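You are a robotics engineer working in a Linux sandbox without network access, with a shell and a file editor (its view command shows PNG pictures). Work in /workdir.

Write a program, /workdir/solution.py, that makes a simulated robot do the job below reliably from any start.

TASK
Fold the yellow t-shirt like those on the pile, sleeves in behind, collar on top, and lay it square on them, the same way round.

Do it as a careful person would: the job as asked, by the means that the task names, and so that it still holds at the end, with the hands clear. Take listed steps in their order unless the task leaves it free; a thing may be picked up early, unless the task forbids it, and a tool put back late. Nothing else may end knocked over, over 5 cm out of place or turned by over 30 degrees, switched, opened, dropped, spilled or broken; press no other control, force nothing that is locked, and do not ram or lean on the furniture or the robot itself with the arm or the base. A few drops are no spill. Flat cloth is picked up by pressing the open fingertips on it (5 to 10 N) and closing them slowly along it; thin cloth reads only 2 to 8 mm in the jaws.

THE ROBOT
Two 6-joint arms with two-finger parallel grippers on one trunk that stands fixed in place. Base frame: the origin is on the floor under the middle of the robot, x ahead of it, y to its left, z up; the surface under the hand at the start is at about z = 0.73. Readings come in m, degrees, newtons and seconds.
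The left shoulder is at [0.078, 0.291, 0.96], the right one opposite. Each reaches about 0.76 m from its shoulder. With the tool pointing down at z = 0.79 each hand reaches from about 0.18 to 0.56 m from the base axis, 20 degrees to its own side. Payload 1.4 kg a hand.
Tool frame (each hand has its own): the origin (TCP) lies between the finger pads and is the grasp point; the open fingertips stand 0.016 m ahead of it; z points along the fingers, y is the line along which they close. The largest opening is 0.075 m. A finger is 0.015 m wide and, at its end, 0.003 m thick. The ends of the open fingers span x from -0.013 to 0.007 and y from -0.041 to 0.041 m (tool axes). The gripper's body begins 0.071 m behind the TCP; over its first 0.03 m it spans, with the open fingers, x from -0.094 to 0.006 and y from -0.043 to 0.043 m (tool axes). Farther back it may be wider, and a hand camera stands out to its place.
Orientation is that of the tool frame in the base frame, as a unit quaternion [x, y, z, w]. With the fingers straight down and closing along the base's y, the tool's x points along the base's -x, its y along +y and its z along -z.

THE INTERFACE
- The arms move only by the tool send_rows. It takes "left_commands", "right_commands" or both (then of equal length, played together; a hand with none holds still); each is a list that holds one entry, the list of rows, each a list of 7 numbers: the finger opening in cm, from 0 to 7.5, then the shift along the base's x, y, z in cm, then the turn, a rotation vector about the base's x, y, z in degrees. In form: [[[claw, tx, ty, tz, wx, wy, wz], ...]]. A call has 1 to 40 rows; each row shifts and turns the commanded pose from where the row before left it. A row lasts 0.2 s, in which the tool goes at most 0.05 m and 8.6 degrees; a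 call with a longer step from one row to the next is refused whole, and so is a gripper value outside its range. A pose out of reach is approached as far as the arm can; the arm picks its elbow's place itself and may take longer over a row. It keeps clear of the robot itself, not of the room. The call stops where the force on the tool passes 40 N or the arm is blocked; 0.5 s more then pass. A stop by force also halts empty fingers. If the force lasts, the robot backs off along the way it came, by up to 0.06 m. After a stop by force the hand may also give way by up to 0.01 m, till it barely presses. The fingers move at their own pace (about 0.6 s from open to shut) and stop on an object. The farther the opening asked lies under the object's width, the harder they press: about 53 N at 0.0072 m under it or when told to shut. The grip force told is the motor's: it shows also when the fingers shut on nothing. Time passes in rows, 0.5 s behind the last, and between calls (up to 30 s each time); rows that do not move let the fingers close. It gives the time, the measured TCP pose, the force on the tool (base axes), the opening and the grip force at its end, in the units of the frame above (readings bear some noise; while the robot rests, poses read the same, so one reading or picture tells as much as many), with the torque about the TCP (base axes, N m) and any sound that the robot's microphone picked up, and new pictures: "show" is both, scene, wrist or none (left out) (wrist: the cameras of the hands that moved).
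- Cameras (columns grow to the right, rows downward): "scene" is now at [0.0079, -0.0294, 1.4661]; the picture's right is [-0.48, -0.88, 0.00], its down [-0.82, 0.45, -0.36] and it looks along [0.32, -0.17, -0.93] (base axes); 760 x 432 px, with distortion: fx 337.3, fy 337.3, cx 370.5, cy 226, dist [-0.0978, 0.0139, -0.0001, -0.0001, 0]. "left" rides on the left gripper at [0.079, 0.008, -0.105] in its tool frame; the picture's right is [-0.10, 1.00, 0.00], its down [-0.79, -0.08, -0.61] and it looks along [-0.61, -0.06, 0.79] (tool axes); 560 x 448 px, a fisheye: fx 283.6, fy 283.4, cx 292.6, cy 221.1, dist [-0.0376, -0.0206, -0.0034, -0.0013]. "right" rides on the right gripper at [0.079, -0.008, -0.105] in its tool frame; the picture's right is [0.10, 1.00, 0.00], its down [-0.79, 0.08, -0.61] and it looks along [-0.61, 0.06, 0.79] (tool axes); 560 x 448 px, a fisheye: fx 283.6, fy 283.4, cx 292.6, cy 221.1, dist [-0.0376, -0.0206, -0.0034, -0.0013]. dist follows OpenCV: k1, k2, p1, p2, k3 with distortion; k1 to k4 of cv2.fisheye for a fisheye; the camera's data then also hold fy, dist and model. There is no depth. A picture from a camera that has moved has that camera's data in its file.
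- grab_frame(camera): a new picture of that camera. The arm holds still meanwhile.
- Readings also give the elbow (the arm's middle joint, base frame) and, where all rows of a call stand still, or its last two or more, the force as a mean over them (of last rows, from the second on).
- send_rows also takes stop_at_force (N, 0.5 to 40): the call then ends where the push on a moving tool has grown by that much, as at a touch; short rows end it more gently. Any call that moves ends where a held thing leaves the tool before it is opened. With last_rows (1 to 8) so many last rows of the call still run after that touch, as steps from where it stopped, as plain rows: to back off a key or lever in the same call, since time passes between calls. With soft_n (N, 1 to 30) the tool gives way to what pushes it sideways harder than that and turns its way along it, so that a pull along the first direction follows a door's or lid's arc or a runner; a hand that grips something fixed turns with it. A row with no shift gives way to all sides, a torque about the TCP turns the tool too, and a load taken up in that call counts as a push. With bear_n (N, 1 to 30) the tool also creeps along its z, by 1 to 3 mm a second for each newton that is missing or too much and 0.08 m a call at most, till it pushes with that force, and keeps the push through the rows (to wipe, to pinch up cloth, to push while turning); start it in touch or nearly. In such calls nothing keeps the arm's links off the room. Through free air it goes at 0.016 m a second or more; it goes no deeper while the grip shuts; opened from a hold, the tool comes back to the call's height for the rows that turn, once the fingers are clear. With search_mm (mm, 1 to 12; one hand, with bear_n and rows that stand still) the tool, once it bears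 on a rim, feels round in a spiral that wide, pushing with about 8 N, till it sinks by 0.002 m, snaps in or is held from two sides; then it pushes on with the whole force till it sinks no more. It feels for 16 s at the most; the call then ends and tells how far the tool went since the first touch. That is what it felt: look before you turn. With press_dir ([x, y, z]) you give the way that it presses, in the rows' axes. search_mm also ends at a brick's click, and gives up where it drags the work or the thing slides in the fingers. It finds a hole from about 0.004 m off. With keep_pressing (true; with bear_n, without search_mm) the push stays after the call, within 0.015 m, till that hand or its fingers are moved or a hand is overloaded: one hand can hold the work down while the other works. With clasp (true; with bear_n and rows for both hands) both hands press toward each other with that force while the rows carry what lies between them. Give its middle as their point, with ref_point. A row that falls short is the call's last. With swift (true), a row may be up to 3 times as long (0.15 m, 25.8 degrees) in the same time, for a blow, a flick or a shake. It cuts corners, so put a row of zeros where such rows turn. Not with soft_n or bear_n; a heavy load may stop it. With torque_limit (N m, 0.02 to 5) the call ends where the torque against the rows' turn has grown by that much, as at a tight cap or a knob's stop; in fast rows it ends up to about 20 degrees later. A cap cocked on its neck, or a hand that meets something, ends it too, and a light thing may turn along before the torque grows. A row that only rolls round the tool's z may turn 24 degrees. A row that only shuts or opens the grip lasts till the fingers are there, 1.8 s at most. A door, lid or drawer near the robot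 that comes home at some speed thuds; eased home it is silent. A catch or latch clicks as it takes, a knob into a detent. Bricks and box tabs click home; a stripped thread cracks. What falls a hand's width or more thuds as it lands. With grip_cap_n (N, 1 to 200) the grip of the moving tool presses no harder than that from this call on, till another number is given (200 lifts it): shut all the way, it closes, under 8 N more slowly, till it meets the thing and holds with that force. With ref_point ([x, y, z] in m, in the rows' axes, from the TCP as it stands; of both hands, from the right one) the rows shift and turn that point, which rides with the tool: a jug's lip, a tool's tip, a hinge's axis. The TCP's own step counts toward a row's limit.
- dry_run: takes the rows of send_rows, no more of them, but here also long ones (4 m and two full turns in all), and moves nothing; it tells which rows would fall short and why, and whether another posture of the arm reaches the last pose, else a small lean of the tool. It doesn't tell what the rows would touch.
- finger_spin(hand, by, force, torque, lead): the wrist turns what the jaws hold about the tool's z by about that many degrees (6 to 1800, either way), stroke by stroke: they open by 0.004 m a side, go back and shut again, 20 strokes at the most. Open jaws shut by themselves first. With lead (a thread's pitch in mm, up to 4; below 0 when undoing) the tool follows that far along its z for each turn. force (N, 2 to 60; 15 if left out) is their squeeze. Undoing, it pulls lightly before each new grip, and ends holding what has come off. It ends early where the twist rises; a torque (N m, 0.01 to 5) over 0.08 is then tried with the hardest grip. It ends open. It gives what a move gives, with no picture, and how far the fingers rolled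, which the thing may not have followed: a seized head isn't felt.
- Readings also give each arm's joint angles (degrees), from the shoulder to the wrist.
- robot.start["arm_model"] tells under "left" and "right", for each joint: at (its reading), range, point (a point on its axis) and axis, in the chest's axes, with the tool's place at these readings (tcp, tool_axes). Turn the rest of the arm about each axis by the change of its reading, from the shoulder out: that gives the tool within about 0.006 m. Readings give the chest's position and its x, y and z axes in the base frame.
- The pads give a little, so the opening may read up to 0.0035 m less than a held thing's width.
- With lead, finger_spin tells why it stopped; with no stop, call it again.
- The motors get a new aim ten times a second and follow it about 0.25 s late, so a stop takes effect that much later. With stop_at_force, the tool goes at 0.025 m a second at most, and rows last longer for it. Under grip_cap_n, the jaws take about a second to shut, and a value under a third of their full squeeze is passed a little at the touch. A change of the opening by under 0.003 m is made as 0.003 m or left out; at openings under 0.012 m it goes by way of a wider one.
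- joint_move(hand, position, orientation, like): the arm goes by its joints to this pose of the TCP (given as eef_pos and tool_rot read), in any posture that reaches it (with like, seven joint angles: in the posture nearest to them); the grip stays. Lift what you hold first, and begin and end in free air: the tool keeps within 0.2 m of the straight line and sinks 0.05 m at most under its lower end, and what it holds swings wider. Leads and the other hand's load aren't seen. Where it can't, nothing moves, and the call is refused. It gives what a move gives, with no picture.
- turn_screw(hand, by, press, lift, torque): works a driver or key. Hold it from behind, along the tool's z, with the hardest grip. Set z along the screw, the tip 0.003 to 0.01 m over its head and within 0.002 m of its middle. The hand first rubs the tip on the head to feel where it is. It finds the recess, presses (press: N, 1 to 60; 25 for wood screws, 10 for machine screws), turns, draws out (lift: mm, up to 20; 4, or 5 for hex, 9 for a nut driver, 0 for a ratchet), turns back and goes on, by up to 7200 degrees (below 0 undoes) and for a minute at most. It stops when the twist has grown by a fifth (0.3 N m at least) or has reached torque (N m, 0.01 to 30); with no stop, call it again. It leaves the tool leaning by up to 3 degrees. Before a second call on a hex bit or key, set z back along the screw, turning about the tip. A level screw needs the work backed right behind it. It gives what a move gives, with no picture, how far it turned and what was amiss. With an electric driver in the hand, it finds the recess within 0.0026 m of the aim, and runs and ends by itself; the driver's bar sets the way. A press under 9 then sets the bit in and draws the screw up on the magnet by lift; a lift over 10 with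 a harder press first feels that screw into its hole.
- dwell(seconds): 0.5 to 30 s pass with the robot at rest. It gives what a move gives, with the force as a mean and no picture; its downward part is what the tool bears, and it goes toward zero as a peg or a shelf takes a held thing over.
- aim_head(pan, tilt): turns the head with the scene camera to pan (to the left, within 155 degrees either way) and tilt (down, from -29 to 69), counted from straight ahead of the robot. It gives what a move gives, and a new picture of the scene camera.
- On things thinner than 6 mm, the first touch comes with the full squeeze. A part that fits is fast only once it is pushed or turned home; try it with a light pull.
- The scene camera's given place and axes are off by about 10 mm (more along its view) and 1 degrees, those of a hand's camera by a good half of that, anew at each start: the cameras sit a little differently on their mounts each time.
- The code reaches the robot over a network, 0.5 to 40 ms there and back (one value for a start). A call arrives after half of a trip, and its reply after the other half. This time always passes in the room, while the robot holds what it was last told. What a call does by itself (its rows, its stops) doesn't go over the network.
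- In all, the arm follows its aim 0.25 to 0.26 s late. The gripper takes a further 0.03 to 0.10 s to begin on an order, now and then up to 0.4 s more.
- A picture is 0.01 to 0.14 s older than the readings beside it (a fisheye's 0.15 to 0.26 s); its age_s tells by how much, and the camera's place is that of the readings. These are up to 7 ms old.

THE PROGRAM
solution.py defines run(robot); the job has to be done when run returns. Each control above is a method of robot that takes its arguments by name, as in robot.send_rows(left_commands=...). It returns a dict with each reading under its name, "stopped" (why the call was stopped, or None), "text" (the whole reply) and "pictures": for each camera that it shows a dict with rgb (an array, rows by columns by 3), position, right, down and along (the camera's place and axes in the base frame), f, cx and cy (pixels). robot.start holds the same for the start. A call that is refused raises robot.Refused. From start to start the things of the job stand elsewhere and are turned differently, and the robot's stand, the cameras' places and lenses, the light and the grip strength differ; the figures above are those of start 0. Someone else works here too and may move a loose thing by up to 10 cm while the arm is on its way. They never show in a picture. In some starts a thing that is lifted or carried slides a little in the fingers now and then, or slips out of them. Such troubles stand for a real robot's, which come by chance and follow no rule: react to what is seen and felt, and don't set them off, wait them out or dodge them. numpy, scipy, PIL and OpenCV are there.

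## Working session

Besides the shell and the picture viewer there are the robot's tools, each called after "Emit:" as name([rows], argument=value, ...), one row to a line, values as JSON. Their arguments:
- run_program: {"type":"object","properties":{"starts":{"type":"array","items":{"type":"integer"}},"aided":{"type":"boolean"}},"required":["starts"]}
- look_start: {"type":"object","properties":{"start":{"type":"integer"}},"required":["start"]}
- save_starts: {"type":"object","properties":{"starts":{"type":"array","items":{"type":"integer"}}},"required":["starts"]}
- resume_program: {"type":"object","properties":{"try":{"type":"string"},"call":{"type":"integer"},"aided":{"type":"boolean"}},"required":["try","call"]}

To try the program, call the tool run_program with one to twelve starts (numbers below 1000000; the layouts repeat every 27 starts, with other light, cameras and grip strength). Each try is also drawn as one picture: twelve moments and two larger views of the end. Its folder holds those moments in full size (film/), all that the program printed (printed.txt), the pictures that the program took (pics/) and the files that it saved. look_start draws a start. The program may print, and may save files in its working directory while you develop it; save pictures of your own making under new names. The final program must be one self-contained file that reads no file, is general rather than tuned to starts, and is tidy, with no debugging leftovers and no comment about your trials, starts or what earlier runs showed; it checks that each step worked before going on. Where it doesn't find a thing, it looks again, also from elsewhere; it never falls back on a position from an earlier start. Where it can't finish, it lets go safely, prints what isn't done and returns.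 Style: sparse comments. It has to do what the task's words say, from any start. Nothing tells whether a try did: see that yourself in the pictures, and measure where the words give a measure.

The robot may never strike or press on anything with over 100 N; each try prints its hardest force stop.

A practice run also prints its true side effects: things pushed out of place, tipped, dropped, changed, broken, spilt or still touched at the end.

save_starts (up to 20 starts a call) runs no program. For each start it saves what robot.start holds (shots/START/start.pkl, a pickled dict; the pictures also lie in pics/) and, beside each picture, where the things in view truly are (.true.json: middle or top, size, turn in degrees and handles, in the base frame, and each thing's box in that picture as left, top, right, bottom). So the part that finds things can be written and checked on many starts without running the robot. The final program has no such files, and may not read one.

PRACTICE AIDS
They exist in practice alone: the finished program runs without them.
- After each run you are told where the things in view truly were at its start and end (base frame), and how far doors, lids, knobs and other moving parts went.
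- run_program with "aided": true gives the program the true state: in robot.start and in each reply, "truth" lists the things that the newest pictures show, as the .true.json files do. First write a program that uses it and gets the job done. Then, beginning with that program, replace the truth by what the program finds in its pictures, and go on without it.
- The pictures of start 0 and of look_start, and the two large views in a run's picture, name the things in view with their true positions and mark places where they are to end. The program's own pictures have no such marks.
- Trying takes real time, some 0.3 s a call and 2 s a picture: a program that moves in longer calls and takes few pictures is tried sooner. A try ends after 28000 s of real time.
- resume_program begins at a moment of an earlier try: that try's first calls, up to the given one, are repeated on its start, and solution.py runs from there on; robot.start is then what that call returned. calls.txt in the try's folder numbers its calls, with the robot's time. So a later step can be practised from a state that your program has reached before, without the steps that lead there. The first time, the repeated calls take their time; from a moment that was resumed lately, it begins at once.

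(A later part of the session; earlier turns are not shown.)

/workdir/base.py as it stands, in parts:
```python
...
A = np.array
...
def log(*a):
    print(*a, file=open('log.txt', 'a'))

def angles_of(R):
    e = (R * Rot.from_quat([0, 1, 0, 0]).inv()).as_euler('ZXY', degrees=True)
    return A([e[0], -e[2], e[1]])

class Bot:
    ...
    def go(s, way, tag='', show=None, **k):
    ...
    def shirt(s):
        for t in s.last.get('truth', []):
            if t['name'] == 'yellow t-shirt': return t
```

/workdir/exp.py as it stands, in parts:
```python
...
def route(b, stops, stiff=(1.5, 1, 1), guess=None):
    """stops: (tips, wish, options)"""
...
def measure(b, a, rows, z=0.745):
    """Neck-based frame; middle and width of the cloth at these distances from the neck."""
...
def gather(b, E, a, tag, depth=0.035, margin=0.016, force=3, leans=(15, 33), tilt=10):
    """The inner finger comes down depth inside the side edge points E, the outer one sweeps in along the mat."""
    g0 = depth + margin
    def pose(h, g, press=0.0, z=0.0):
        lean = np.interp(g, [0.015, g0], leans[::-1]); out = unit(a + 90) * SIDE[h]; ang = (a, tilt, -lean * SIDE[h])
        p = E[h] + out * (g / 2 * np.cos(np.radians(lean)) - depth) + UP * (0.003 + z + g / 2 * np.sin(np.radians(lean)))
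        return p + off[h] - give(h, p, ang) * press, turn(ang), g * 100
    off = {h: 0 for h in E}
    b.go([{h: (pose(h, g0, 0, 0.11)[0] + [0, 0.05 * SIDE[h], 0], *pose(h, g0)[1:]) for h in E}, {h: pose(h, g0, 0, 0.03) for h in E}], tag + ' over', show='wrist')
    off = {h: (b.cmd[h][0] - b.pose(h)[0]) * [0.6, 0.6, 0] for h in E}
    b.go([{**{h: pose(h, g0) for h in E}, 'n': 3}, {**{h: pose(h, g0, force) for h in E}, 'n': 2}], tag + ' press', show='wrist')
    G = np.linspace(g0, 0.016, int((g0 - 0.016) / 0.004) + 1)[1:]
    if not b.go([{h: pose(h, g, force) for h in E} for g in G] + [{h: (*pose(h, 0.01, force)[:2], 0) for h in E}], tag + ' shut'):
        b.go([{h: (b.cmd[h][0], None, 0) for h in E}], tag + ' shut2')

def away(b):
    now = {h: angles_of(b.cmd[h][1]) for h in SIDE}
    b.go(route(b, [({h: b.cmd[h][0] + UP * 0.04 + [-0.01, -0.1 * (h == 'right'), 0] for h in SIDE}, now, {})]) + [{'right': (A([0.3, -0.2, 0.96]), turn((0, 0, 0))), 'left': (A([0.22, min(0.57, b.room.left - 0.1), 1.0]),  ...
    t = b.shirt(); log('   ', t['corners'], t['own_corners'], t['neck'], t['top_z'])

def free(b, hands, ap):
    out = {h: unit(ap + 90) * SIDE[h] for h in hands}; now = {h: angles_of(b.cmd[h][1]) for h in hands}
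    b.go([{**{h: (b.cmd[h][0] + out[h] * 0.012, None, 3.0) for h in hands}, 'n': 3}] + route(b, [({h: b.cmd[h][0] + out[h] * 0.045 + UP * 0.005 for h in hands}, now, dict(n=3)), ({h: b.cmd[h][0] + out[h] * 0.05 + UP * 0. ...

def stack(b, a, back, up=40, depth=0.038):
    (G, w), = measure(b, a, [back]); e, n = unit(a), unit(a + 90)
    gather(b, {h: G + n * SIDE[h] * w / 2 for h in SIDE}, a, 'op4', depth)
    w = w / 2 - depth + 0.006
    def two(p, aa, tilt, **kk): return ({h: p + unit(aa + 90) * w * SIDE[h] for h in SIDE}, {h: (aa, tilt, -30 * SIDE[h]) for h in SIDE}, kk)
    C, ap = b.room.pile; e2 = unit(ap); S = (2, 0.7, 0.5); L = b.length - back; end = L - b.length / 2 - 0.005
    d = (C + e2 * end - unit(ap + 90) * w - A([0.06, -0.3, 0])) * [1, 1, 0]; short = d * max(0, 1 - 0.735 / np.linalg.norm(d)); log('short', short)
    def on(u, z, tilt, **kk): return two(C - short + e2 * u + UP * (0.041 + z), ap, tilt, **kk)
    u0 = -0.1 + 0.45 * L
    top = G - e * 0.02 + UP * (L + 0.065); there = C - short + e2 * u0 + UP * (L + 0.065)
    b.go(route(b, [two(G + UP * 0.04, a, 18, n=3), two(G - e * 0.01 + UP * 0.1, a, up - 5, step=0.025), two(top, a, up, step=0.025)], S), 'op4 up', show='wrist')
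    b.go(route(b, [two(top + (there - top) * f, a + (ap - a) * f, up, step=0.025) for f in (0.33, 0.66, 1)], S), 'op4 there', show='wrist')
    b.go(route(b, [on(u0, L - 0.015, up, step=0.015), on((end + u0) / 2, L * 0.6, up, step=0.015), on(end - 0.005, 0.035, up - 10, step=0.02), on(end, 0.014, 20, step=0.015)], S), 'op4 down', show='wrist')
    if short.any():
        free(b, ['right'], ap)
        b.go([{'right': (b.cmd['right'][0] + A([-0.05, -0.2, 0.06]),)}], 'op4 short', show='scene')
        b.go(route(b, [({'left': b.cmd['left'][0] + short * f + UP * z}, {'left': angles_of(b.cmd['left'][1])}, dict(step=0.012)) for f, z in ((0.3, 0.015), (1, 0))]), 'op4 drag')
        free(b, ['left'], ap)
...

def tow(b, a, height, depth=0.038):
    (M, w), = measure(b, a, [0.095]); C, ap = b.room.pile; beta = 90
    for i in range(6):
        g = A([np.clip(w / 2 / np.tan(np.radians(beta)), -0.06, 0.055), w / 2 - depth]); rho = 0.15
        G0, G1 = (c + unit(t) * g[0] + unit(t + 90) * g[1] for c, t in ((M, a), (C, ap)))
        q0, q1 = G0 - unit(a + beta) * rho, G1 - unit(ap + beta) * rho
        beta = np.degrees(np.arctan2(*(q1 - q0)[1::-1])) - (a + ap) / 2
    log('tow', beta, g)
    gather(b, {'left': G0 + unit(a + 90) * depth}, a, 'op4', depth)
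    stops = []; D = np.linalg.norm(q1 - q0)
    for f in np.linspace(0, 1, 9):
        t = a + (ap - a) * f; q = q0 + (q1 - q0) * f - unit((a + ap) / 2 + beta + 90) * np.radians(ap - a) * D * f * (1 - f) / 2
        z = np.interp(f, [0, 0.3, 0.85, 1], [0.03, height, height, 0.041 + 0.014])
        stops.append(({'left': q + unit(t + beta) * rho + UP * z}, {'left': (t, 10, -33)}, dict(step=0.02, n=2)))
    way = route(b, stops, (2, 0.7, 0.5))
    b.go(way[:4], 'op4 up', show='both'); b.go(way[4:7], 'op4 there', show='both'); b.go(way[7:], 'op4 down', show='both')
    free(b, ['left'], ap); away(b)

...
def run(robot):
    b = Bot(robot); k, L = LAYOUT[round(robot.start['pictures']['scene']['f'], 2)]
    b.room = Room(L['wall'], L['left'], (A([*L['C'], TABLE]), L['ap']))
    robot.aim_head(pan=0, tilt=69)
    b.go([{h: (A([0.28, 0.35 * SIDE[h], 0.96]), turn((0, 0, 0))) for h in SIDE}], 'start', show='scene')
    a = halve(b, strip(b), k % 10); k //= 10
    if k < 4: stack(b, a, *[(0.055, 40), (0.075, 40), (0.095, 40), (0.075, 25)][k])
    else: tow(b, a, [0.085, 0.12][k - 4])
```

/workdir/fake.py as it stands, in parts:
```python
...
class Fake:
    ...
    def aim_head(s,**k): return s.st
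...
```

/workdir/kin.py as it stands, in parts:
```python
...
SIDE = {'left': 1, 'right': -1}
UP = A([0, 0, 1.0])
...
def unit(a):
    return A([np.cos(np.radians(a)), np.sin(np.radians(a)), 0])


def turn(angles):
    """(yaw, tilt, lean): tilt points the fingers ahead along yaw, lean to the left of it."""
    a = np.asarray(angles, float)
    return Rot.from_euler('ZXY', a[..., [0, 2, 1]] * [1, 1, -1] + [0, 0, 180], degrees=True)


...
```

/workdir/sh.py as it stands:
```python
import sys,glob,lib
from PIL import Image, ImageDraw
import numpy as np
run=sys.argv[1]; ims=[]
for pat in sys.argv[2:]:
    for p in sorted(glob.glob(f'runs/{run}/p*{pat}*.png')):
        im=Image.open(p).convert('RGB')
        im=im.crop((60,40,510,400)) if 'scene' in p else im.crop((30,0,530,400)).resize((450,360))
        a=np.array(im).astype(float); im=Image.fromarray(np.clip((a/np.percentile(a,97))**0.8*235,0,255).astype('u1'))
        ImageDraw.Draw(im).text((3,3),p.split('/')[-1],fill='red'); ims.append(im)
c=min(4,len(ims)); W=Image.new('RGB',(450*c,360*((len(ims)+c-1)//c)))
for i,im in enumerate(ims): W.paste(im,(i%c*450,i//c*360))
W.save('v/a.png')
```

View /workdir/start0/pics/000_scene.png

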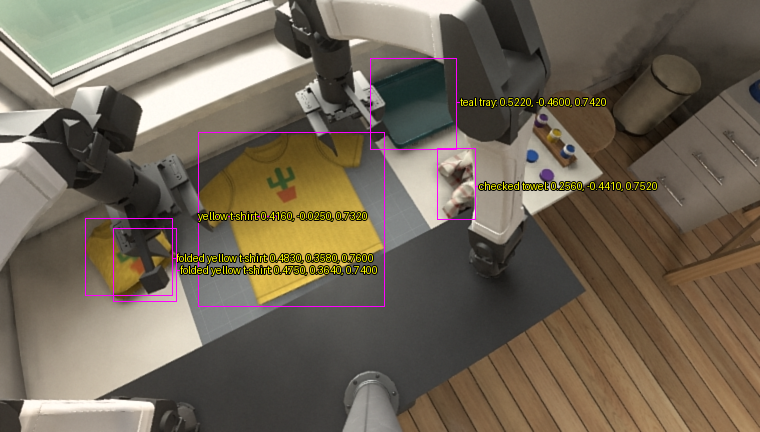

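```bash
cd /workdir; cat shots/14/pics/000_scene.true.json | head -c 3500; echo; cat lib.py look.py reach.py; ls runs/021_start14 runs/022_start14; sed -n '/^def tuck/,/^def gather/p' exp_018.py
```

```text
{"time_s": 0.0, "things": [{"name": "yellow t-shirt", "centre": [0.385, -0.056, 0.732], "corners": [[0.184, -0.212, 0.732], [0.492, -0.284, 0.733], [0.48, 0.177, 0.733], [0.176, 0.089, 0.732]], "top_z": 0.739, "own_corners": [[0.176, 0.089, 0.732], [0.184, -0.212, 0.732], [0.492, -0.284, 0.733], [0.48, 0.177, 0.733]], "lies_open": 1.0, "neck": [0.565, -0.051, 0.732], "box": [228, 125, 439, 301]}, {"name": "checked towel", "centre": [0.306, -0.441, 0.752], "corners": [[0.327, -0.58, 0.731], [0.371, -0.559, 0.731], [0.275, -0.335, 0.731], [0.219, -0.407, 0.731]], "top_z": 0.798, "own_corners": [[0.275, -0.335, 0.731], [0.234, -0.404, 0.731], [0.371, -0.559, 0.731], [0.386, -0.385, 0.737]], "lies_open": 0.22, "box": [482, 157, 552, 233]}, {"name": "folded yellow t-shirt", "centre": [0.381, 0.391, 0.76], "size": [0.18, 0.199, 0.02], "yaw": -115.0, "tilt": 0, "foot_top_z": [0.75, 0.771], "box": [77, 199, 180, 294]}, {"name": "folded yellow t-shirt", "centre": [0.373, 0.398, 0.74], "size": [0.18, 0.199, 0.02], "yaw": -118.0, "tilt": 0, "foot_top_z": [0.727, 0.752], "box": [81, 222, 181, 300]}, {"name": "teal tray", "centre": [0.572, -0.46, 0.742], "size": [0.28, 0.215, 0.025], "yaw": -90.0, "tilt": 0, "foot_top_z": [0.73, 0.755], "box": [442, 54, 548, 142]}]}
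import numpy as np, cv2, json, pickle
from PIL import Image
def project(cam, P):
    P=np.asarray(P,float); d=P-np.asarray(cam['position'])
    x=d@np.asarray(cam['right']); y=d@np.asarray(cam['down']); z=d@np.asarray(cam['along'])
    k=cam['dist']
    if cam['model']=='fisheye':
        r=np.hypot(x,y)+1e-12; th=np.arctan2(r,z); t2=th*th
        td=th*(1+t2*(k[0]+t2*(k[1]+t2*(k[2]+t2*k[3])))); u=td*x/r; v=td*y/r; ok=th<1.2
    else:
        zz=np.maximum(z,1e-6); a=x/zz; b=y/zz; r2=a*a+b*b; s=1+r2*(k[0]+r2*(k[1]+r2*k[4]))
        u=a*s+2*k[2]*a*b+k[3]*(r2+2*a*a); v=b*s+k[2]*(r2+2*b*b)+2*k[3]*a*b; ok=(z>0)&(r2<3.5)
    return np.where(ok,cam['f']*u+cam['cx'],-9), np.where(ok,cam['fy']*v+cam['cy'],-9)
def topview(cam,z=0.732,x=(0.1,0.8),y=(-0.5,0.7),res=0.001):
    X,Y=np.meshgrid(np.arange(x[1],x[0],-res),np.arange(y[1],y[0],-res),indexing='ij')
    u,v=project(cam,np.stack([X,Y,np.full_like(X,z)],-1))
    return cv2.remap(np.ascontiguousarray(cam['rgb']),u.astype('f4'),v.astype('f4'),cv2.INTER_CUBIC)
def grid(im,x,y,res,step=0.05):
    im=im.copy()
    for gx in np.arange(np.ceil(x[0]/step),x[1]/step)*step:
        r=int(round((x[1]-gx)/res)); im[min(r,im.shape[0]-1),::6]=(255,0,255); cv2.putText(im,'%.2f'%gx,(0,r),0,0.4,(255,0,0))
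    for gy in np.arange(np.ceil(y[0]/step),y[1]/step)*step:
        c=int(round((y[1]-gy)/res)); im[::6,min(c,im.shape[1]-1)]=(255,0,255); cv2.putText(im,'%.2f'%gy,(c,12),0,0.35,(255,0,0))
    return im
def load(p):
    c=json.load(open(p+'.json')); c['rgb']=np.array(Image.open(p+'.png').convert('RGB')); return c
def ray(cam,u,v):
    p=np.array([[[u,v]]],float); K=np.array([[cam['f'],0,cam['cx']],[0,cam['fy'],cam['cy']],[0,0,1]])
    if cam['model']=='fisheye': q=cv2.fisheye.undistortPoints(p,K,np.array(cam['dist'],float))[0,0]
    else: q=cv2.undistortPoints(p,K,np.array(cam['dist'],float))[0,0]
    d=q[0]*np.array(cam['right'])+q[1]*np.array(cam['down'])+np.array(cam['along']); return d/np.linalg.norm(d)
def sheet(paths,out,cols=3,scale=1.0,crop=None):
    from PIL import ImageDraw
    ims=[]
    for p in paths:
        im=Image.open(p).convert('RGB')
        if crop and 'scene' in p or crop and 'film' in p: im=im.crop(crop)
        im=im.resize((int(im.width*scale),int(im.height*scale)),Image.BICUBIC); ImageDraw.Draw(im).text((3,3),p.split('/')[-1],fill='red'); ims.append(im)
    w=max(i.width for i in ims);h=max(i.height for i in ims)
    W=Image.new('RGB',(w*cols,h*((len(ims)+cols-1)//cols)))
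    for i,im in enumerate(ims): W.paste(im,(i%cols*w,i//cols*h))
    W.save(out)
import sys,glob
from lib import *
def tops(paths,out,cols=3,x=(0.14,0.68),y=(-0.28,0.28),res=0.001,z=0.735,g=True):
    ims=[]
    for p in paths:
        im=topview(load(p[:-4]),z,x,y,res); m=np.percentile(im,97); im=np.clip((im/m)**0.8*235,0,255).astype('u1')
        if g: im=grid(im,x,y,res,0.1)
        cv2.putText(im,p.split('/')[-2][9:]+' '+p.split('/')[-1][:-4],(40,im.shape[0]-8),0,0.5,(255,255,255)); ims.append(im)
    while len(ims)%cols: ims.append(ims[0]*0)
    Image.fromarray(np.vstack([np.hstack(ims[i:i+cols]) for i in range(0,len(ims),cols)])).save(out)
import json,glob,pickle,numpy as np
A=np.array
def unit(a): return A([np.cos(np.radians(a)),np.sin(np.radians(a))])
def layout(n):
    T=[t for f in glob.glob(f'/workdir/shots/{n}/pics/*.true.json') for t in json.load(open(f))['things']]
    t=max((t for t in T if t['name'].startswith('folded')),key=lambda t:t['centre'][2])
    tw=[t for t in T if t['name']=='checked towel'][0]['centre']; s=[t for t in T if t['name']=='yellow t-shirt'][0]
    o=A(s['own_corners'])[:,:2]; H=(o[0]+o[1])/2; d=A(s['neck'])[:2]-H
    return dict(C=A(t['centre'][:2]),ap=t['yaw']+90,wall=0.64+tw[0]-0.256,left=tw[1]+1.14,H=H,a=np.degrees(np.arctan2(d[1],d[0])))
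if __name__=='__main__':
    S=A([0.06,-0.3]); rows=[]
    for n in range(27):
        L=layout(n); C,ap=L['C'],L['ap']; f=lambda u,v: np.linalg.norm(C+unit(ap)*u+unit(ap+90)*v-S)
        rows.append((f(0.075,-0.075),n,C,ap,L['wall'],f(0,-0.075),f(-0.08,-0.075),L['H'],L['a']))
    for r in sorted(rows,key=lambda r:r[0]): print('%2d C %.2f %.2f ap %3d wall %.2f | FR %.3f MR %.3f NR %.3f | H %.2f %.2f a %d'%(r[1],*r[2],r[3],r[4],r[0],r[5],r[6],*r[7],r[8]))
    st=pickle.load(open('shots/0/start.pkl','rb')); print(st['arm_model']['right'])
runs/021_start14:
calls.txt
film
film.png
log.txt
p01_op4_over_left.json
p01_op4_over_left.png
p01_op4_over_right.json
p01_op4_over_right.png
p02_op4_press_left.json
p02_op4_press_left.png
p02_op4_press_right.json
p02_op4_press_right.png
p03_op4_half_left.json
p03_op4_half_left.png
p03_op4_half_right.json
p03_op4_half_right.png
p04_op4_shut_left.json
p04_op4_shut_left.png
p04_op4_shut_right.json
p04_op4_shut_right.png
p05_op4_up_left.json
p05_op4_up_left.png
p05_op4_up_right.json
p05_op4_up_right.png
p05_op4_up_scene.json
p05_op4_up_scene.png
pics
printed.txt
solution.py

runs/022_start14:
calls.txt
film
film.png
log.txt
p01_start_scene.json
p01_start_scene.png
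p02_op1f_over_left.json
p02_op1f_over_left.png
p02_op1f_over_right.json
p02_op1f_over_right.png
p03_op1n_over_left.json
p03_op1n_over_left.png
p03_op1n_over_right.json
p03_op1n_over_right.png
p04_op1_park_scene.json
p04_op1_park_scene.png
p05_op2f_over_left.json
p05_op2f_over_left.png
p05_op2f_over_right.json
p05_op2f_over_right.png
p06_op2n_over_left.json
p06_op2n_over_left.png
p06_op2n_over_right.json
p06_op2n_over_right.png
p07_op2_park_scene.json
p07_op2_park_scene.png
p08_op3a_over_left.json
p08_op3a_over_left.png
p08_op3a_over_right.json
p08_op3a_over_right.png
p09_op3a_park_scene.json
p09_op3a_park_scene.png
p10_op3_over_left.json
p10_op3_over_left.png
p10_op3_over_right.json
p10_op3_over_right.png
p11_op3_park_scene.json
p11_op3_park_scene.png
p12_op4_over_left.json
p12_op4_over_left.png
p12_op4_over_right.json
p12_op4_over_right.png
p13_op4_press_left.json
p13_op4_press_left.png
p13_op4_press_right.json
p13_op4_press_right.png
p14_op4_up_left.json
p14_op4_up_left.png
p14_op4_up_right.json
p14_op4_up_right.png
p15_op4_there_left.json
p15_op4_there_left.png
p15_op4_there_right.json
p15_op4_there_right.png
p16_op4_down_left.json
p16_op4_down_left.png
p16_op4_down_right.json
p16_op4_down_right.png
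p17_away_scene.json
p17_away_scene.png
pics
printed.txt
solution.py
def tuck(b, G, a, w, lift, run, tag):
    e = unit(a); run = min(run, (G[0] - 0.222 - abs(w * e[1])) / e[0])
    pinch(b, *vee(G, a, w)[:2], 4.0, tag)
    def at(u, z, **k): return vee(G + e * u + UP * z, a, w, **k)
    way = route(b, [at(0, 0.03, n=3), at(0.005, lift, step=0.02), at(-0.02, lift - 0.01, step=0.015), at(-run + 0.03, 0.05, step=0.02), at(-run, 0.02, step=0.015)])
    b.go(way[:2], tag + ' up', show='both')
    release(b, SIDE, -e, tag, way[2:]); park(b, tag, 0.35)

def halve(b, a, k):
    (G1, w1), (G2, w2), (G3, w3) = measure(b, a, [0.295 if k != 3 else 0.27, 0.19, 0.05])
    d = G3 - G1; a = np.degrees(np.arctan2(d[1], d[0]))
    if k == 4:
        for u in np.arange(-0.15, 0.15, 0.025):
            P, wish, _ = vee(G2 + unit(a) * u, a, w2 / 2 - 0.008); ang = b.room.postures(P, wish)[0]
            b.go([{h: (P[h] + UP * 0.035, turn(ang[h]), 1.0) for h in P}, {**{h: (P[h] - give(h, P[h], ang[h]) * 8,) for h in P}, 'n': 3}, {**{h: (P[h] + UP * 0.035,) for h in P}, 'n': 2}], 'press')
        park(b, 'press', 0.35)
    if k in (2, 3):
        tuck(b, G1, a, w1 / 2 - 0.022, *[(0.105, 0.08), (0.13, 0.105)][k - 2], 'op3a')
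        (G2, w2), = measure(b, a, [0.185])
    tuck(b, G2, a, min(w2 / 2 - 0.022, 0.07), *[(0.15, 0.15), (0.12, 0.185), (0.115, 0.11), (0.09, 0.085), (0.215, 0.19), (0.08, 0.12)][k], 'op3')
    return a

def gather(b, E, out, wish, tag, depth=0.035, margin=0.018, force=4):
```

```bash
cd /workdir; sed -n '/^def run/,$p' runs/021_start14/solution.py; cat runs/021_start14/log.txt; python3 sh.py 021_start14 press_left shut_left up_left up_right up_scene
```

```text
def run(robot):
    b = Bot(robot); k, L = LAYOUT[round(robot.start['pictures']['scene']['f'], 2)]
    b.room = Room(L['wall'], L['left'], (A([*L['C'], TABLE]), L['ap']))
    b.off = A([-0.0223, -0.0094])
    stack(b, 0.0, 0.11, 0.04)
measure [np.float64(0.188)] 0.191
op4 over   r5 t75.6 | l 0.296 0.068 0.779 (0 9 -11) e[3 4 4] Fz 1 g 56.2/0 | r 0.294 -0.099 0.779 (0 9 11) e[1 0 4] Fz 2 g 56.2/0
op4 press  r20 t77.7 | l 0.297 0.063 0.742 (0 10 -12) e[10 -3  7] Fz 3 g 56.2/0 | r 0.294 -0.098 0.740 (0 10 12) e[7 4 5] Fz 2 g 56.2/0
op4 half   r53 t80.0 | l 0.295 0.051 0.743 (0 10 -23) e[ 9 -3  8] Fz 6 g 32.0/0 | r 0.294 -0.088 0.739 (0 10 22) e[7 2 4] Fz 2 g 32.4/0
op4 shut   r92 t82.7 | l 0.297 0.035 0.746 (-1 11 -32) e[11 -9 16] Fz 7 g 6.5/12 | r 0.294 -0.075 0.741 (0 10 30) e[ 7  5 10] Fz 8 g 7.6/15
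short [0. 0. 0.]
op4 up     r131 t85.7 | l 0.295 0.041 0.880 (0 38 -30) e[2 2 0] Fz 0 g 5.8/9 | r 0.294 -0.074 0.879 (0 38 29) e[ 1  0 -1] Fz 0 g 7.2/13
```

View /workdir/v/a.png

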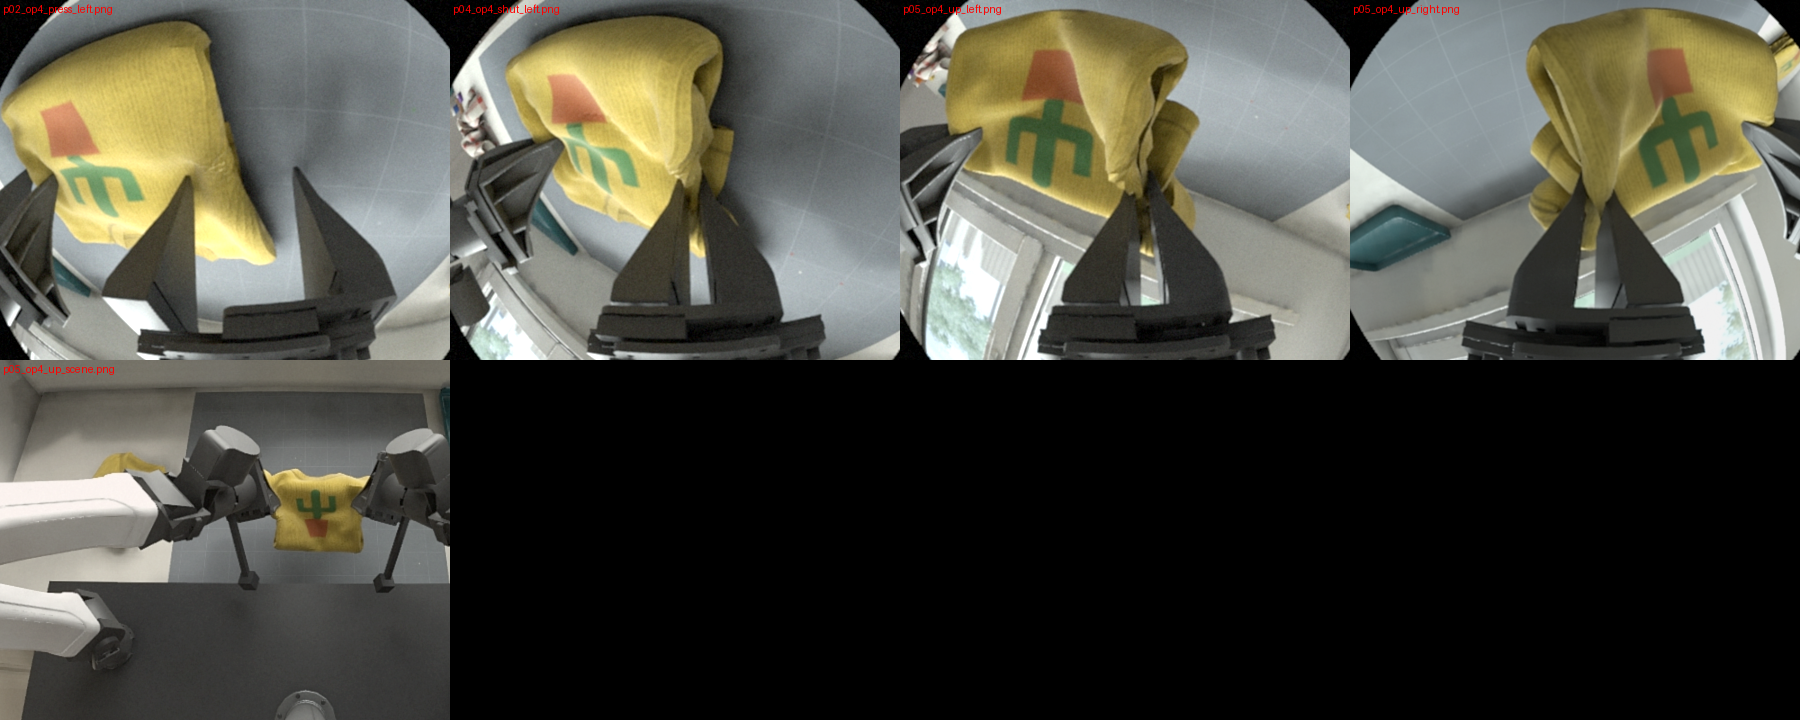

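```bash
cd /workdir; cp exp.py exp_022.py; python3 - <<'E'
import re
t=open('exp.py').read()
a=t.index('def away(b):'); b=t.index('def tow(b')
new='''def away(b):
    now = {h: angles_of(b.cmd[h][1]) for h in SIDE}
    b.go(route(b, [({h: b.cmd[h][0] + UP * 0.04 + [-0.01, -0.1 * (h == 'right'), 0] for h in SIDE}, now, {})]) + [{'right': (A([0.3, -0.25, 0.96]), turn((0, 0, 0))), 'left': (A([0.33, 0.2, 0.96]), turn((0, 0, 0)))}, {'left': (A([0.3, 0.0, 0.9]), turn((-45, 0, 0)))}], 'away', show='scene')
    t = b.shirt(); log('   ', t['corners'], t['own_corners'], t['neck'], t['top_z'])

def free(b, hands, ap):
    out = {h: unit(ap + 90) * SIDE[h] for h in hands}; now = {h: angles_of(b.cmd[h][1]) for h in hands}
    b.go([{**{h: (b.cmd[h][0] + out[h] * 0.012, None, 3.0) for h in hands}, 'n': 3}] + route(b, [({h: b.cmd[h][0] + out[h] * 0.045 + UP * 0.005 for h in hands}, now, dict(n=3)), ({h: b.cmd[h][0] + out[h] * 0.05 + UP * 0.05 for h in hands}, now, {})]), 'op4 free', show='wrist')

def stack(b, a, back, up=15, depth=0.04):
    (G, w), = measure(b, a, [back]); e, n = unit(a), unit(a + 90)
    gather(b, {h: G + n * SIDE[h] * w / 2 for h in SIDE}, a, 'op4', depth, leans=(12, 30))
    w = w / 2 - depth + 0.006
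    def two(p, aa, tilt, **kk): return ({h: p + unit(aa + 90) * w * SIDE[h] for h in SIDE}, {h: (aa, tilt, -35 * SIDE[h]) for h in SIDE}, kk)
    C, ap = b.room.pile; e2 = unit(ap); S = (2, 0.7, 0.5); end = b.length / 2 - back
    def on(u, z, tilt, **kk): return two(C + e2 * u + UP * (0.041 + z), ap, tilt, **kk)
    u0 = 0.06
    top = G + e * 0.03 + UP * 0.19; there = C + e2 * u0 + UP * 0.19
    b.go(route(b, [two(G + UP * 0.04, a, 12, n=3), two(G + e * 0.01 + UP * 0.1, a, up, step=0.025), two(top, a, up, step=0.025)], S), 'op4 up', show='both')
    b.go(route(b, [two(top + (there - top) * f, a + (ap - a) * f, up, step=0.025) for f in (0.33, 0.66, 1)], S), 'op4 there', show='both')
    b.go(route(b, [on(u0, 0.1, up, step=0.015)], S), 'op4 touch', show='wrist')
    b.go(route(b, [on(u0 - 0.035, 0.075, up, step=0.015), on(end + 0.01, 0.04, up, step=0.015), on(end, 0.016, 10, step=0.015)], S), 'op4 down', show='wrist')
    free(b, SIDE, ap)
    away(b)

'''
t=t[:a]+new+t[b:]
t=t[:t.index('    robot.aim_head(pan=0, tilt=69)')]+'''    b.off = A([-0.0223, -0.0094])
    stack(b, 0.0, 0.11)
'''
t=t.replace("b.go([{**{h: pose(h, g0) for h in E}, 'n': 3}, {**{h: pose(h, g0, force) for h in E}, 'n': 2}], tag + ' press', show='wrist')","b.go([{**{h: pose(h, g0) for h in E}, 'n': 3}, {**{h: pose(h, g0, force) for h in E}, 'n': 2}], tag + ' press')")
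open('exp.py','w').write(t)
E
diff <(sed -n '/^def gather/,/^def away/p' exp.py) <(sed -n '/^def gather/,/^def away/p' runs/021_start14/solution.py); grep -n "gather(" runs/021_start14/solution.py; cat base.py kin.py see.py exp.py > solution.py; python3 fake.py 14; cat /tmp/log.txt
```

```text
1c1
< def gather(b, E, a, tag, depth=0.035, margin=0.016, force=3, leans=(15, 33), tilt=10):
---
> def gather(b, E, a, tag, depth=0.035, margin=0.016, force=3, leans=(12, 30), tilt=10):
6c6
<         p = E[h] + out * (g / 2 * np.cos(np.radians(lean)) - depth) + UP * (0.003 + z + g / 2 * np.sin(np.radians(lean)))
---
>         p = E[h] + out * (g / 2 * np.cos(np.radians(lean)) - depth) + UP * (0.004 + z + g / 2 * np.sin(np.radians(lean)))
9c9
<     b.go([{h: (pose(h, g0, 0, 0.11)[0] + [0, 0.05 * SIDE[h], 0], *pose(h, g0)[1:]) for h in E}, {h: pose(h, g0, 0, 0.03) for h in E}], tag + ' over', show='wrist')
---
>     b.go([{h: (pose(h, g0, 0, 0.11)[0] + [0, 0.05 * SIDE[h], 0], *pose(h, g0)[1:]) for h in E}, {h: pose(h, g0, 0, 0.035) for h in E}], tag + ' over', show='wrist')
11c11
<     b.go([{**{h: pose(h, g0) for h in E}, 'n': 3}, {**{h: pose(h, g0, force) for h in E}, 'n': 2}], tag + ' press')
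---
>     b.go([{**{h: pose(h, g0) for h in E}, 'n': 3}, {**{h: pose(h, g0, force) for h in E}, 'n': 2}], tag + ' press', show='wrist')
13,14c13,14
<     if not b.go([{h: pose(h, g, force) for h in E} for g in G] + [{h: (*pose(h, 0.01, force)[:2], 0) for h in E}], tag + ' shut'):
<         b.go([{h: (b.cmd[h][0], None, 0) for h in E}], tag + ' shut2')
---
>     b.go([{h: pose(h, g, force) for h in E} for g in G[:len(G) * 2 // 3]], tag + ' half', show='wrist')
>     b.go([{h: pose(h, g, force) for h in E} for g in G[len(G) * 2 // 3:]] + [{h: (*pose(h, 0.01, force)[:2], 0) for h in E}], tag + ' shut', show='wrist')
383:def gather(b, E, a, tag, depth=0.035, margin=0.016, force=3, leans=(12, 30), tilt=10):
405:    gather(b, {h: G + n * SIDE[h] * w / 2 for h in SIDE}, a, 'op4', depth)
14 | cpu 3.7
measure [0.458] 0.367
op4 over   r0 t2.1 | l 0.455 0.160 0.769 (0 9 -11) e[0 0 0] Fz 0 g 56.0/0 | r 0.455 -0.273 0.769 (0 10 12) e[0 0 0] Fz 1 g 56.0/0
op4 press  r1 t3.6 | l 0.449 0.162 0.731 (0 9 -11) e[0 0 0] Fz 0 g 56.0/0 | r 0.449 -0.273 0.732 (0 10 12) e[0 0 0] Fz 1 g 56.0/0
op4 shut   r1 t6.3 | l 0.449 0.140 0.727 (0 9 -30) e[0 0 0] Fz 0 g 3.0/0 | r 0.450 -0.251 0.728 (0 9 30) e[0 0 0] Fz 1 g 3.0/0
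op4 up     r1 t8.8 | l 0.485 0.139 0.920 (0 15 -35) e[0 0 0] Fz 0 g 3.0/0 | r 0.485 -0.251 0.920 (0 15 35) e[0 0 0] Fz 1 g 3.0/0
op4 there  r1 t13.3 | l 0.518 0.542 0.920 (-19 41 -12) e[0 0 0] Fz 0 g 3.0/0 | r 0.353 0.189 0.920 (-24 15 35) e[0 0 0] Fz 1 g 3.0/0
op4 touch  r2 t14.6 | l 0.518 0.542 0.871 (-24 26 -3) e[0 0 0] Fz 0 g 3.0/0 | r 0.353 0.189 0.871 (-24 15 35) e[0 0 0] Fz 1 g 3.0/0
op4 down   r3 t17.1 | l 0.530 0.537 0.787 (-24 22 -4) e[0 0 0] Fz 0 g 3.0/0 | r 0.365 0.183 0.787 (-24 11 35) e[0 0 0] Fz 1 g 3.0/0
op4 free   r3 t19.2 | l 0.551 0.582 0.837 (-23 29 4) e[0 0 0] Fz 0 g 30.0/0 | r 0.344 0.138 0.837 (-24 11 35) e[0 0 0] Fz 1 g 30.0/0
away       r3 t23.9 | l 0.300 -0.000 0.900 (-45 0 0) e[0 0 0] Fz 0 g 30.0/0 | r 0.300 -0.250 0.960 (0 0 0) e[0 0 0] Fz 1 g 30.0/0
    [[0.184, -0.212, 0.732], [0.492, -0.284, 0.733], [0.48, 0.177, 0.733], [0.176, 0.089, 0.732]] [[0.176, 0.089, 0.732], [0.184, -0.212, 0.732], [0.492, -0.284, 0.733], [0.48, 0.177, 0.733]] [0.565, -0.051, 0.732] 0.739
```

Emit:
resume_program(try="018_start14", call=20, aided=true)

```text
start 14: the program ran to its end; ended at 103 s after 9 calls; force stops 0; side effects: none; picture: runs/023_start14/film.png
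truly, at the start (base frame, m): yellow t-shirt middle [0.385, -0.056, 0.732], its own corners (two of the hem, then the upper outer ends) [[0.176, 0.089, 0.732], [0.184, -0.212, 0.732], [0.492, -0.284, 0.733], [0.48, 0.177, 0.733]], the middle of its top edge [0.565, -0.051, 0.732], 100% lying open; checked towel middle [0.306, -0.441, 0.752], its own corners [[0.275, -0.335, 0.731], [0.234, -0.404, 0.731], [0.371, -0.559, 0.731], [0.386, -0.385, 0.737]], 22% lying open; folded yellow t-shirt middle [0.381, 0.391, 0.76], turned -115.0 degrees; folded yellow t-shirt middle [0.373, 0.398, 0.74], turned -118.0 degrees; teal tray middle [0.572, -0.46, 0.742], turned -90.0 degrees
truly, at the end (base frame, m): yellow t-shirt middle [0.382, 0.38, 0.785], its own corners (two of the hem, then the upper outer ends) [[0.451, 0.428, 0.78], [0.396, 0.32, 0.772], [0.447, 0.359, 0.772], [0.442, 0.386, 0.772]], the middle of its top edge [0.471, 0.342, 0.77], 30% lying open; checked towel middle [0.306, -0.441, 0.752], its own corners [[0.275, -0.335, 0.731], [0.234, -0.404, 0.731], [0.371, -0.559, 0.731], [0.386, -0.385, 0.737]], 22% lying open; teal tray middle [0.572, -0.46, 0.742], turned -90.0 degrees; folded yellow t-shirt middle [0.381, 0.391, 0.76], turned -115.0 degrees; folded yellow t-shirt middle [0.373, 0.398, 0.74], turned -118.0 degrees
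```

View /workdir/runs/023_start14/film.png

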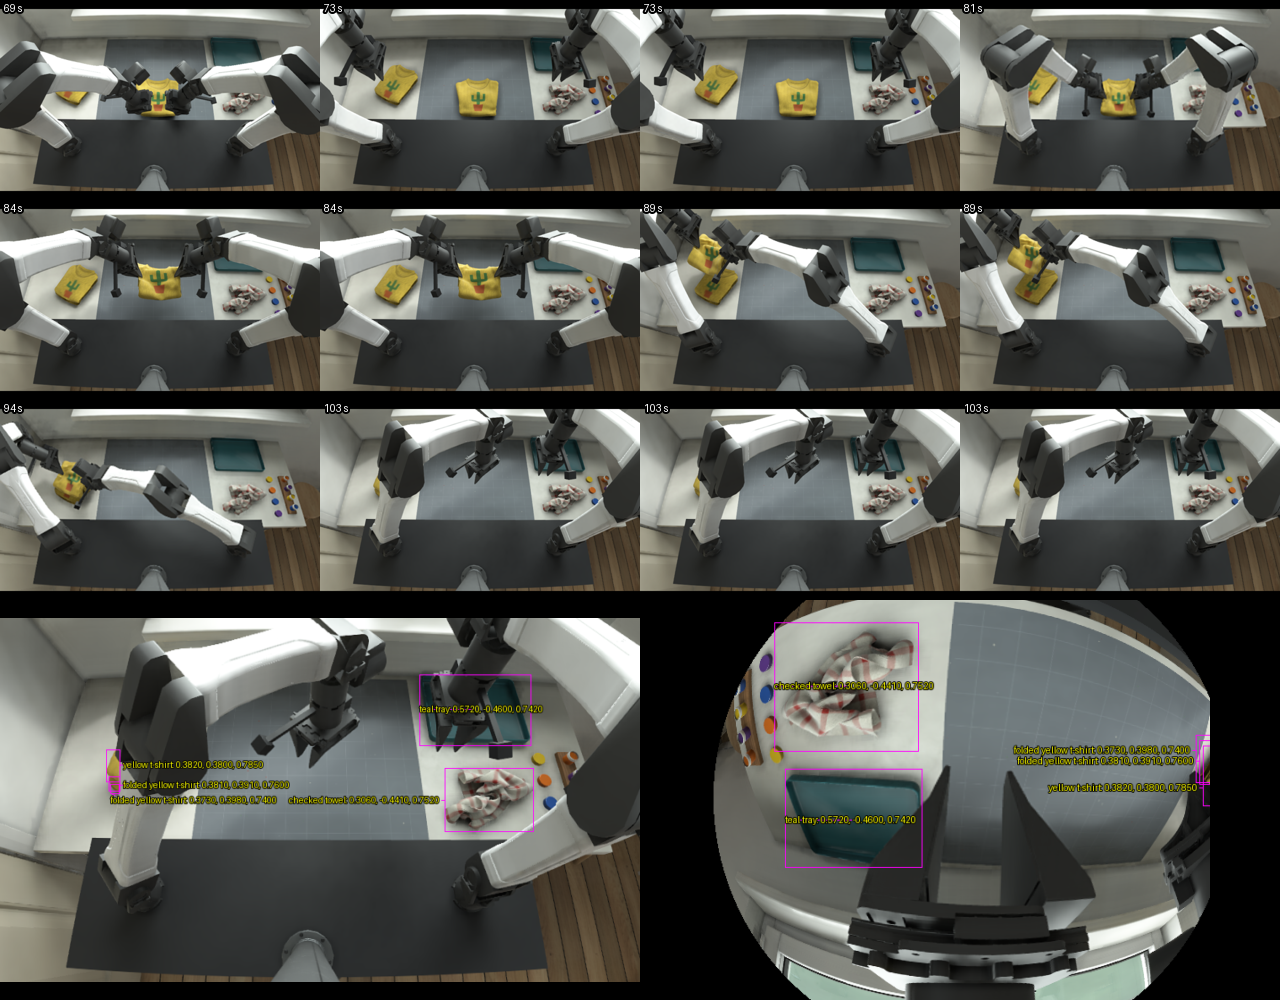

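```bash
cd /workdir; cat runs/023_start14/log.txt; python3 sh.py 023_start14 there_left there_right touch_left touch_right down_left down_right free_left free_right up_scene there_scene away_scene
```

```text
measure [0.188] 0.189
op4 over   r5 t75.6 | l 0.296 0.067 0.773 (0 9 -12) e[3 3 4] Fz 1 g 56.2/0 | r 0.295 -0.099 0.772 (0 9 11) e[2 0 3] Fz 2 g 56.2/0
op4 press  r17 t77.8 | l 0.297 0.064 0.741 (0 11 -12) e[10 -3  7] Fz 3 g 56.2/0 | r 0.295 -0.098 0.740 (0 10 12) e[8 5 5] Fz 2 g 56.2/0
op4 shut   r50 t81.1 | l 0.296 0.036 0.745 (-1 11 -32) e[10 -9 16] Fz 7 g 7.9/11 | r 0.295 -0.073 0.741 (0 10 31) e[ 8  7 11] Fz 6 g 7.6/18
op4 up     r74 t83.7 | l 0.320 0.046 0.913 (1 13 -34) e[-3  3 -7] Fz -2 g 4.3/54 | r 0.321 -0.078 0.913 (-1 13 34) e[-2 -1 -7] Fz -2 g 7.2/16
op4 there  r121 t88.7 | l 0.459 0.418 0.923 (-22 9 -10) e[-1 -2  3] Fz -3 g 4.3/54 | r 0.412 0.308 0.923 (-25 16 50) e[ 2 -4  3] Fz -2 g 7.2/15
op4 touch  r155 t91.2 | l 0.460 0.423 0.873 (-22 15 -24) e[-1  3  2] Fz -2 g 4.3/54 | r 0.410 0.307 0.870 (-25 15 46) e[ 0 -5 -1] Fz 0 g 7.2/15
op4 down   r187 t94.2 | l 0.399 0.454 0.793 (-24 16 -29) e[7 2 6] Fz 1 g 4.3/54 | r 0.349 0.342 0.801 (-26 14 45) e[ 7 -2 14] Fz 1 g 7.2/15
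op4 free   r214 t97.2 | l 0.416 0.497 0.833 (-23 18 -26) e[ 3  0 -4] Fz 0 g 30.2/0 | r 0.323 0.298 0.829 (-25 13 43) e[ 2  0 -8] Fz 0 g 30.2/0
away       r220 t102.5 | l 0.303 0.002 0.903 (-43 0 0) e[3 2 3] Fz -2 g 30.2/0 | r 0.301 -0.249 0.960 (0 0 0) e[1 1 0] Fz -1 g 30.2/0
    [[0.418, 0.252, 0.768], [0.487, 0.458, 0.773], [0.344, 0.483, 0.793], [0.277, 0.331, 0.773]] [[0.451, 0.428, 0.78], [0.396, 0.32, 0.772], [0.447, 0.359, 0.772], [0.442, 0.386, 0.772]] [0.471, 0.342, 0.77] 0.811
```

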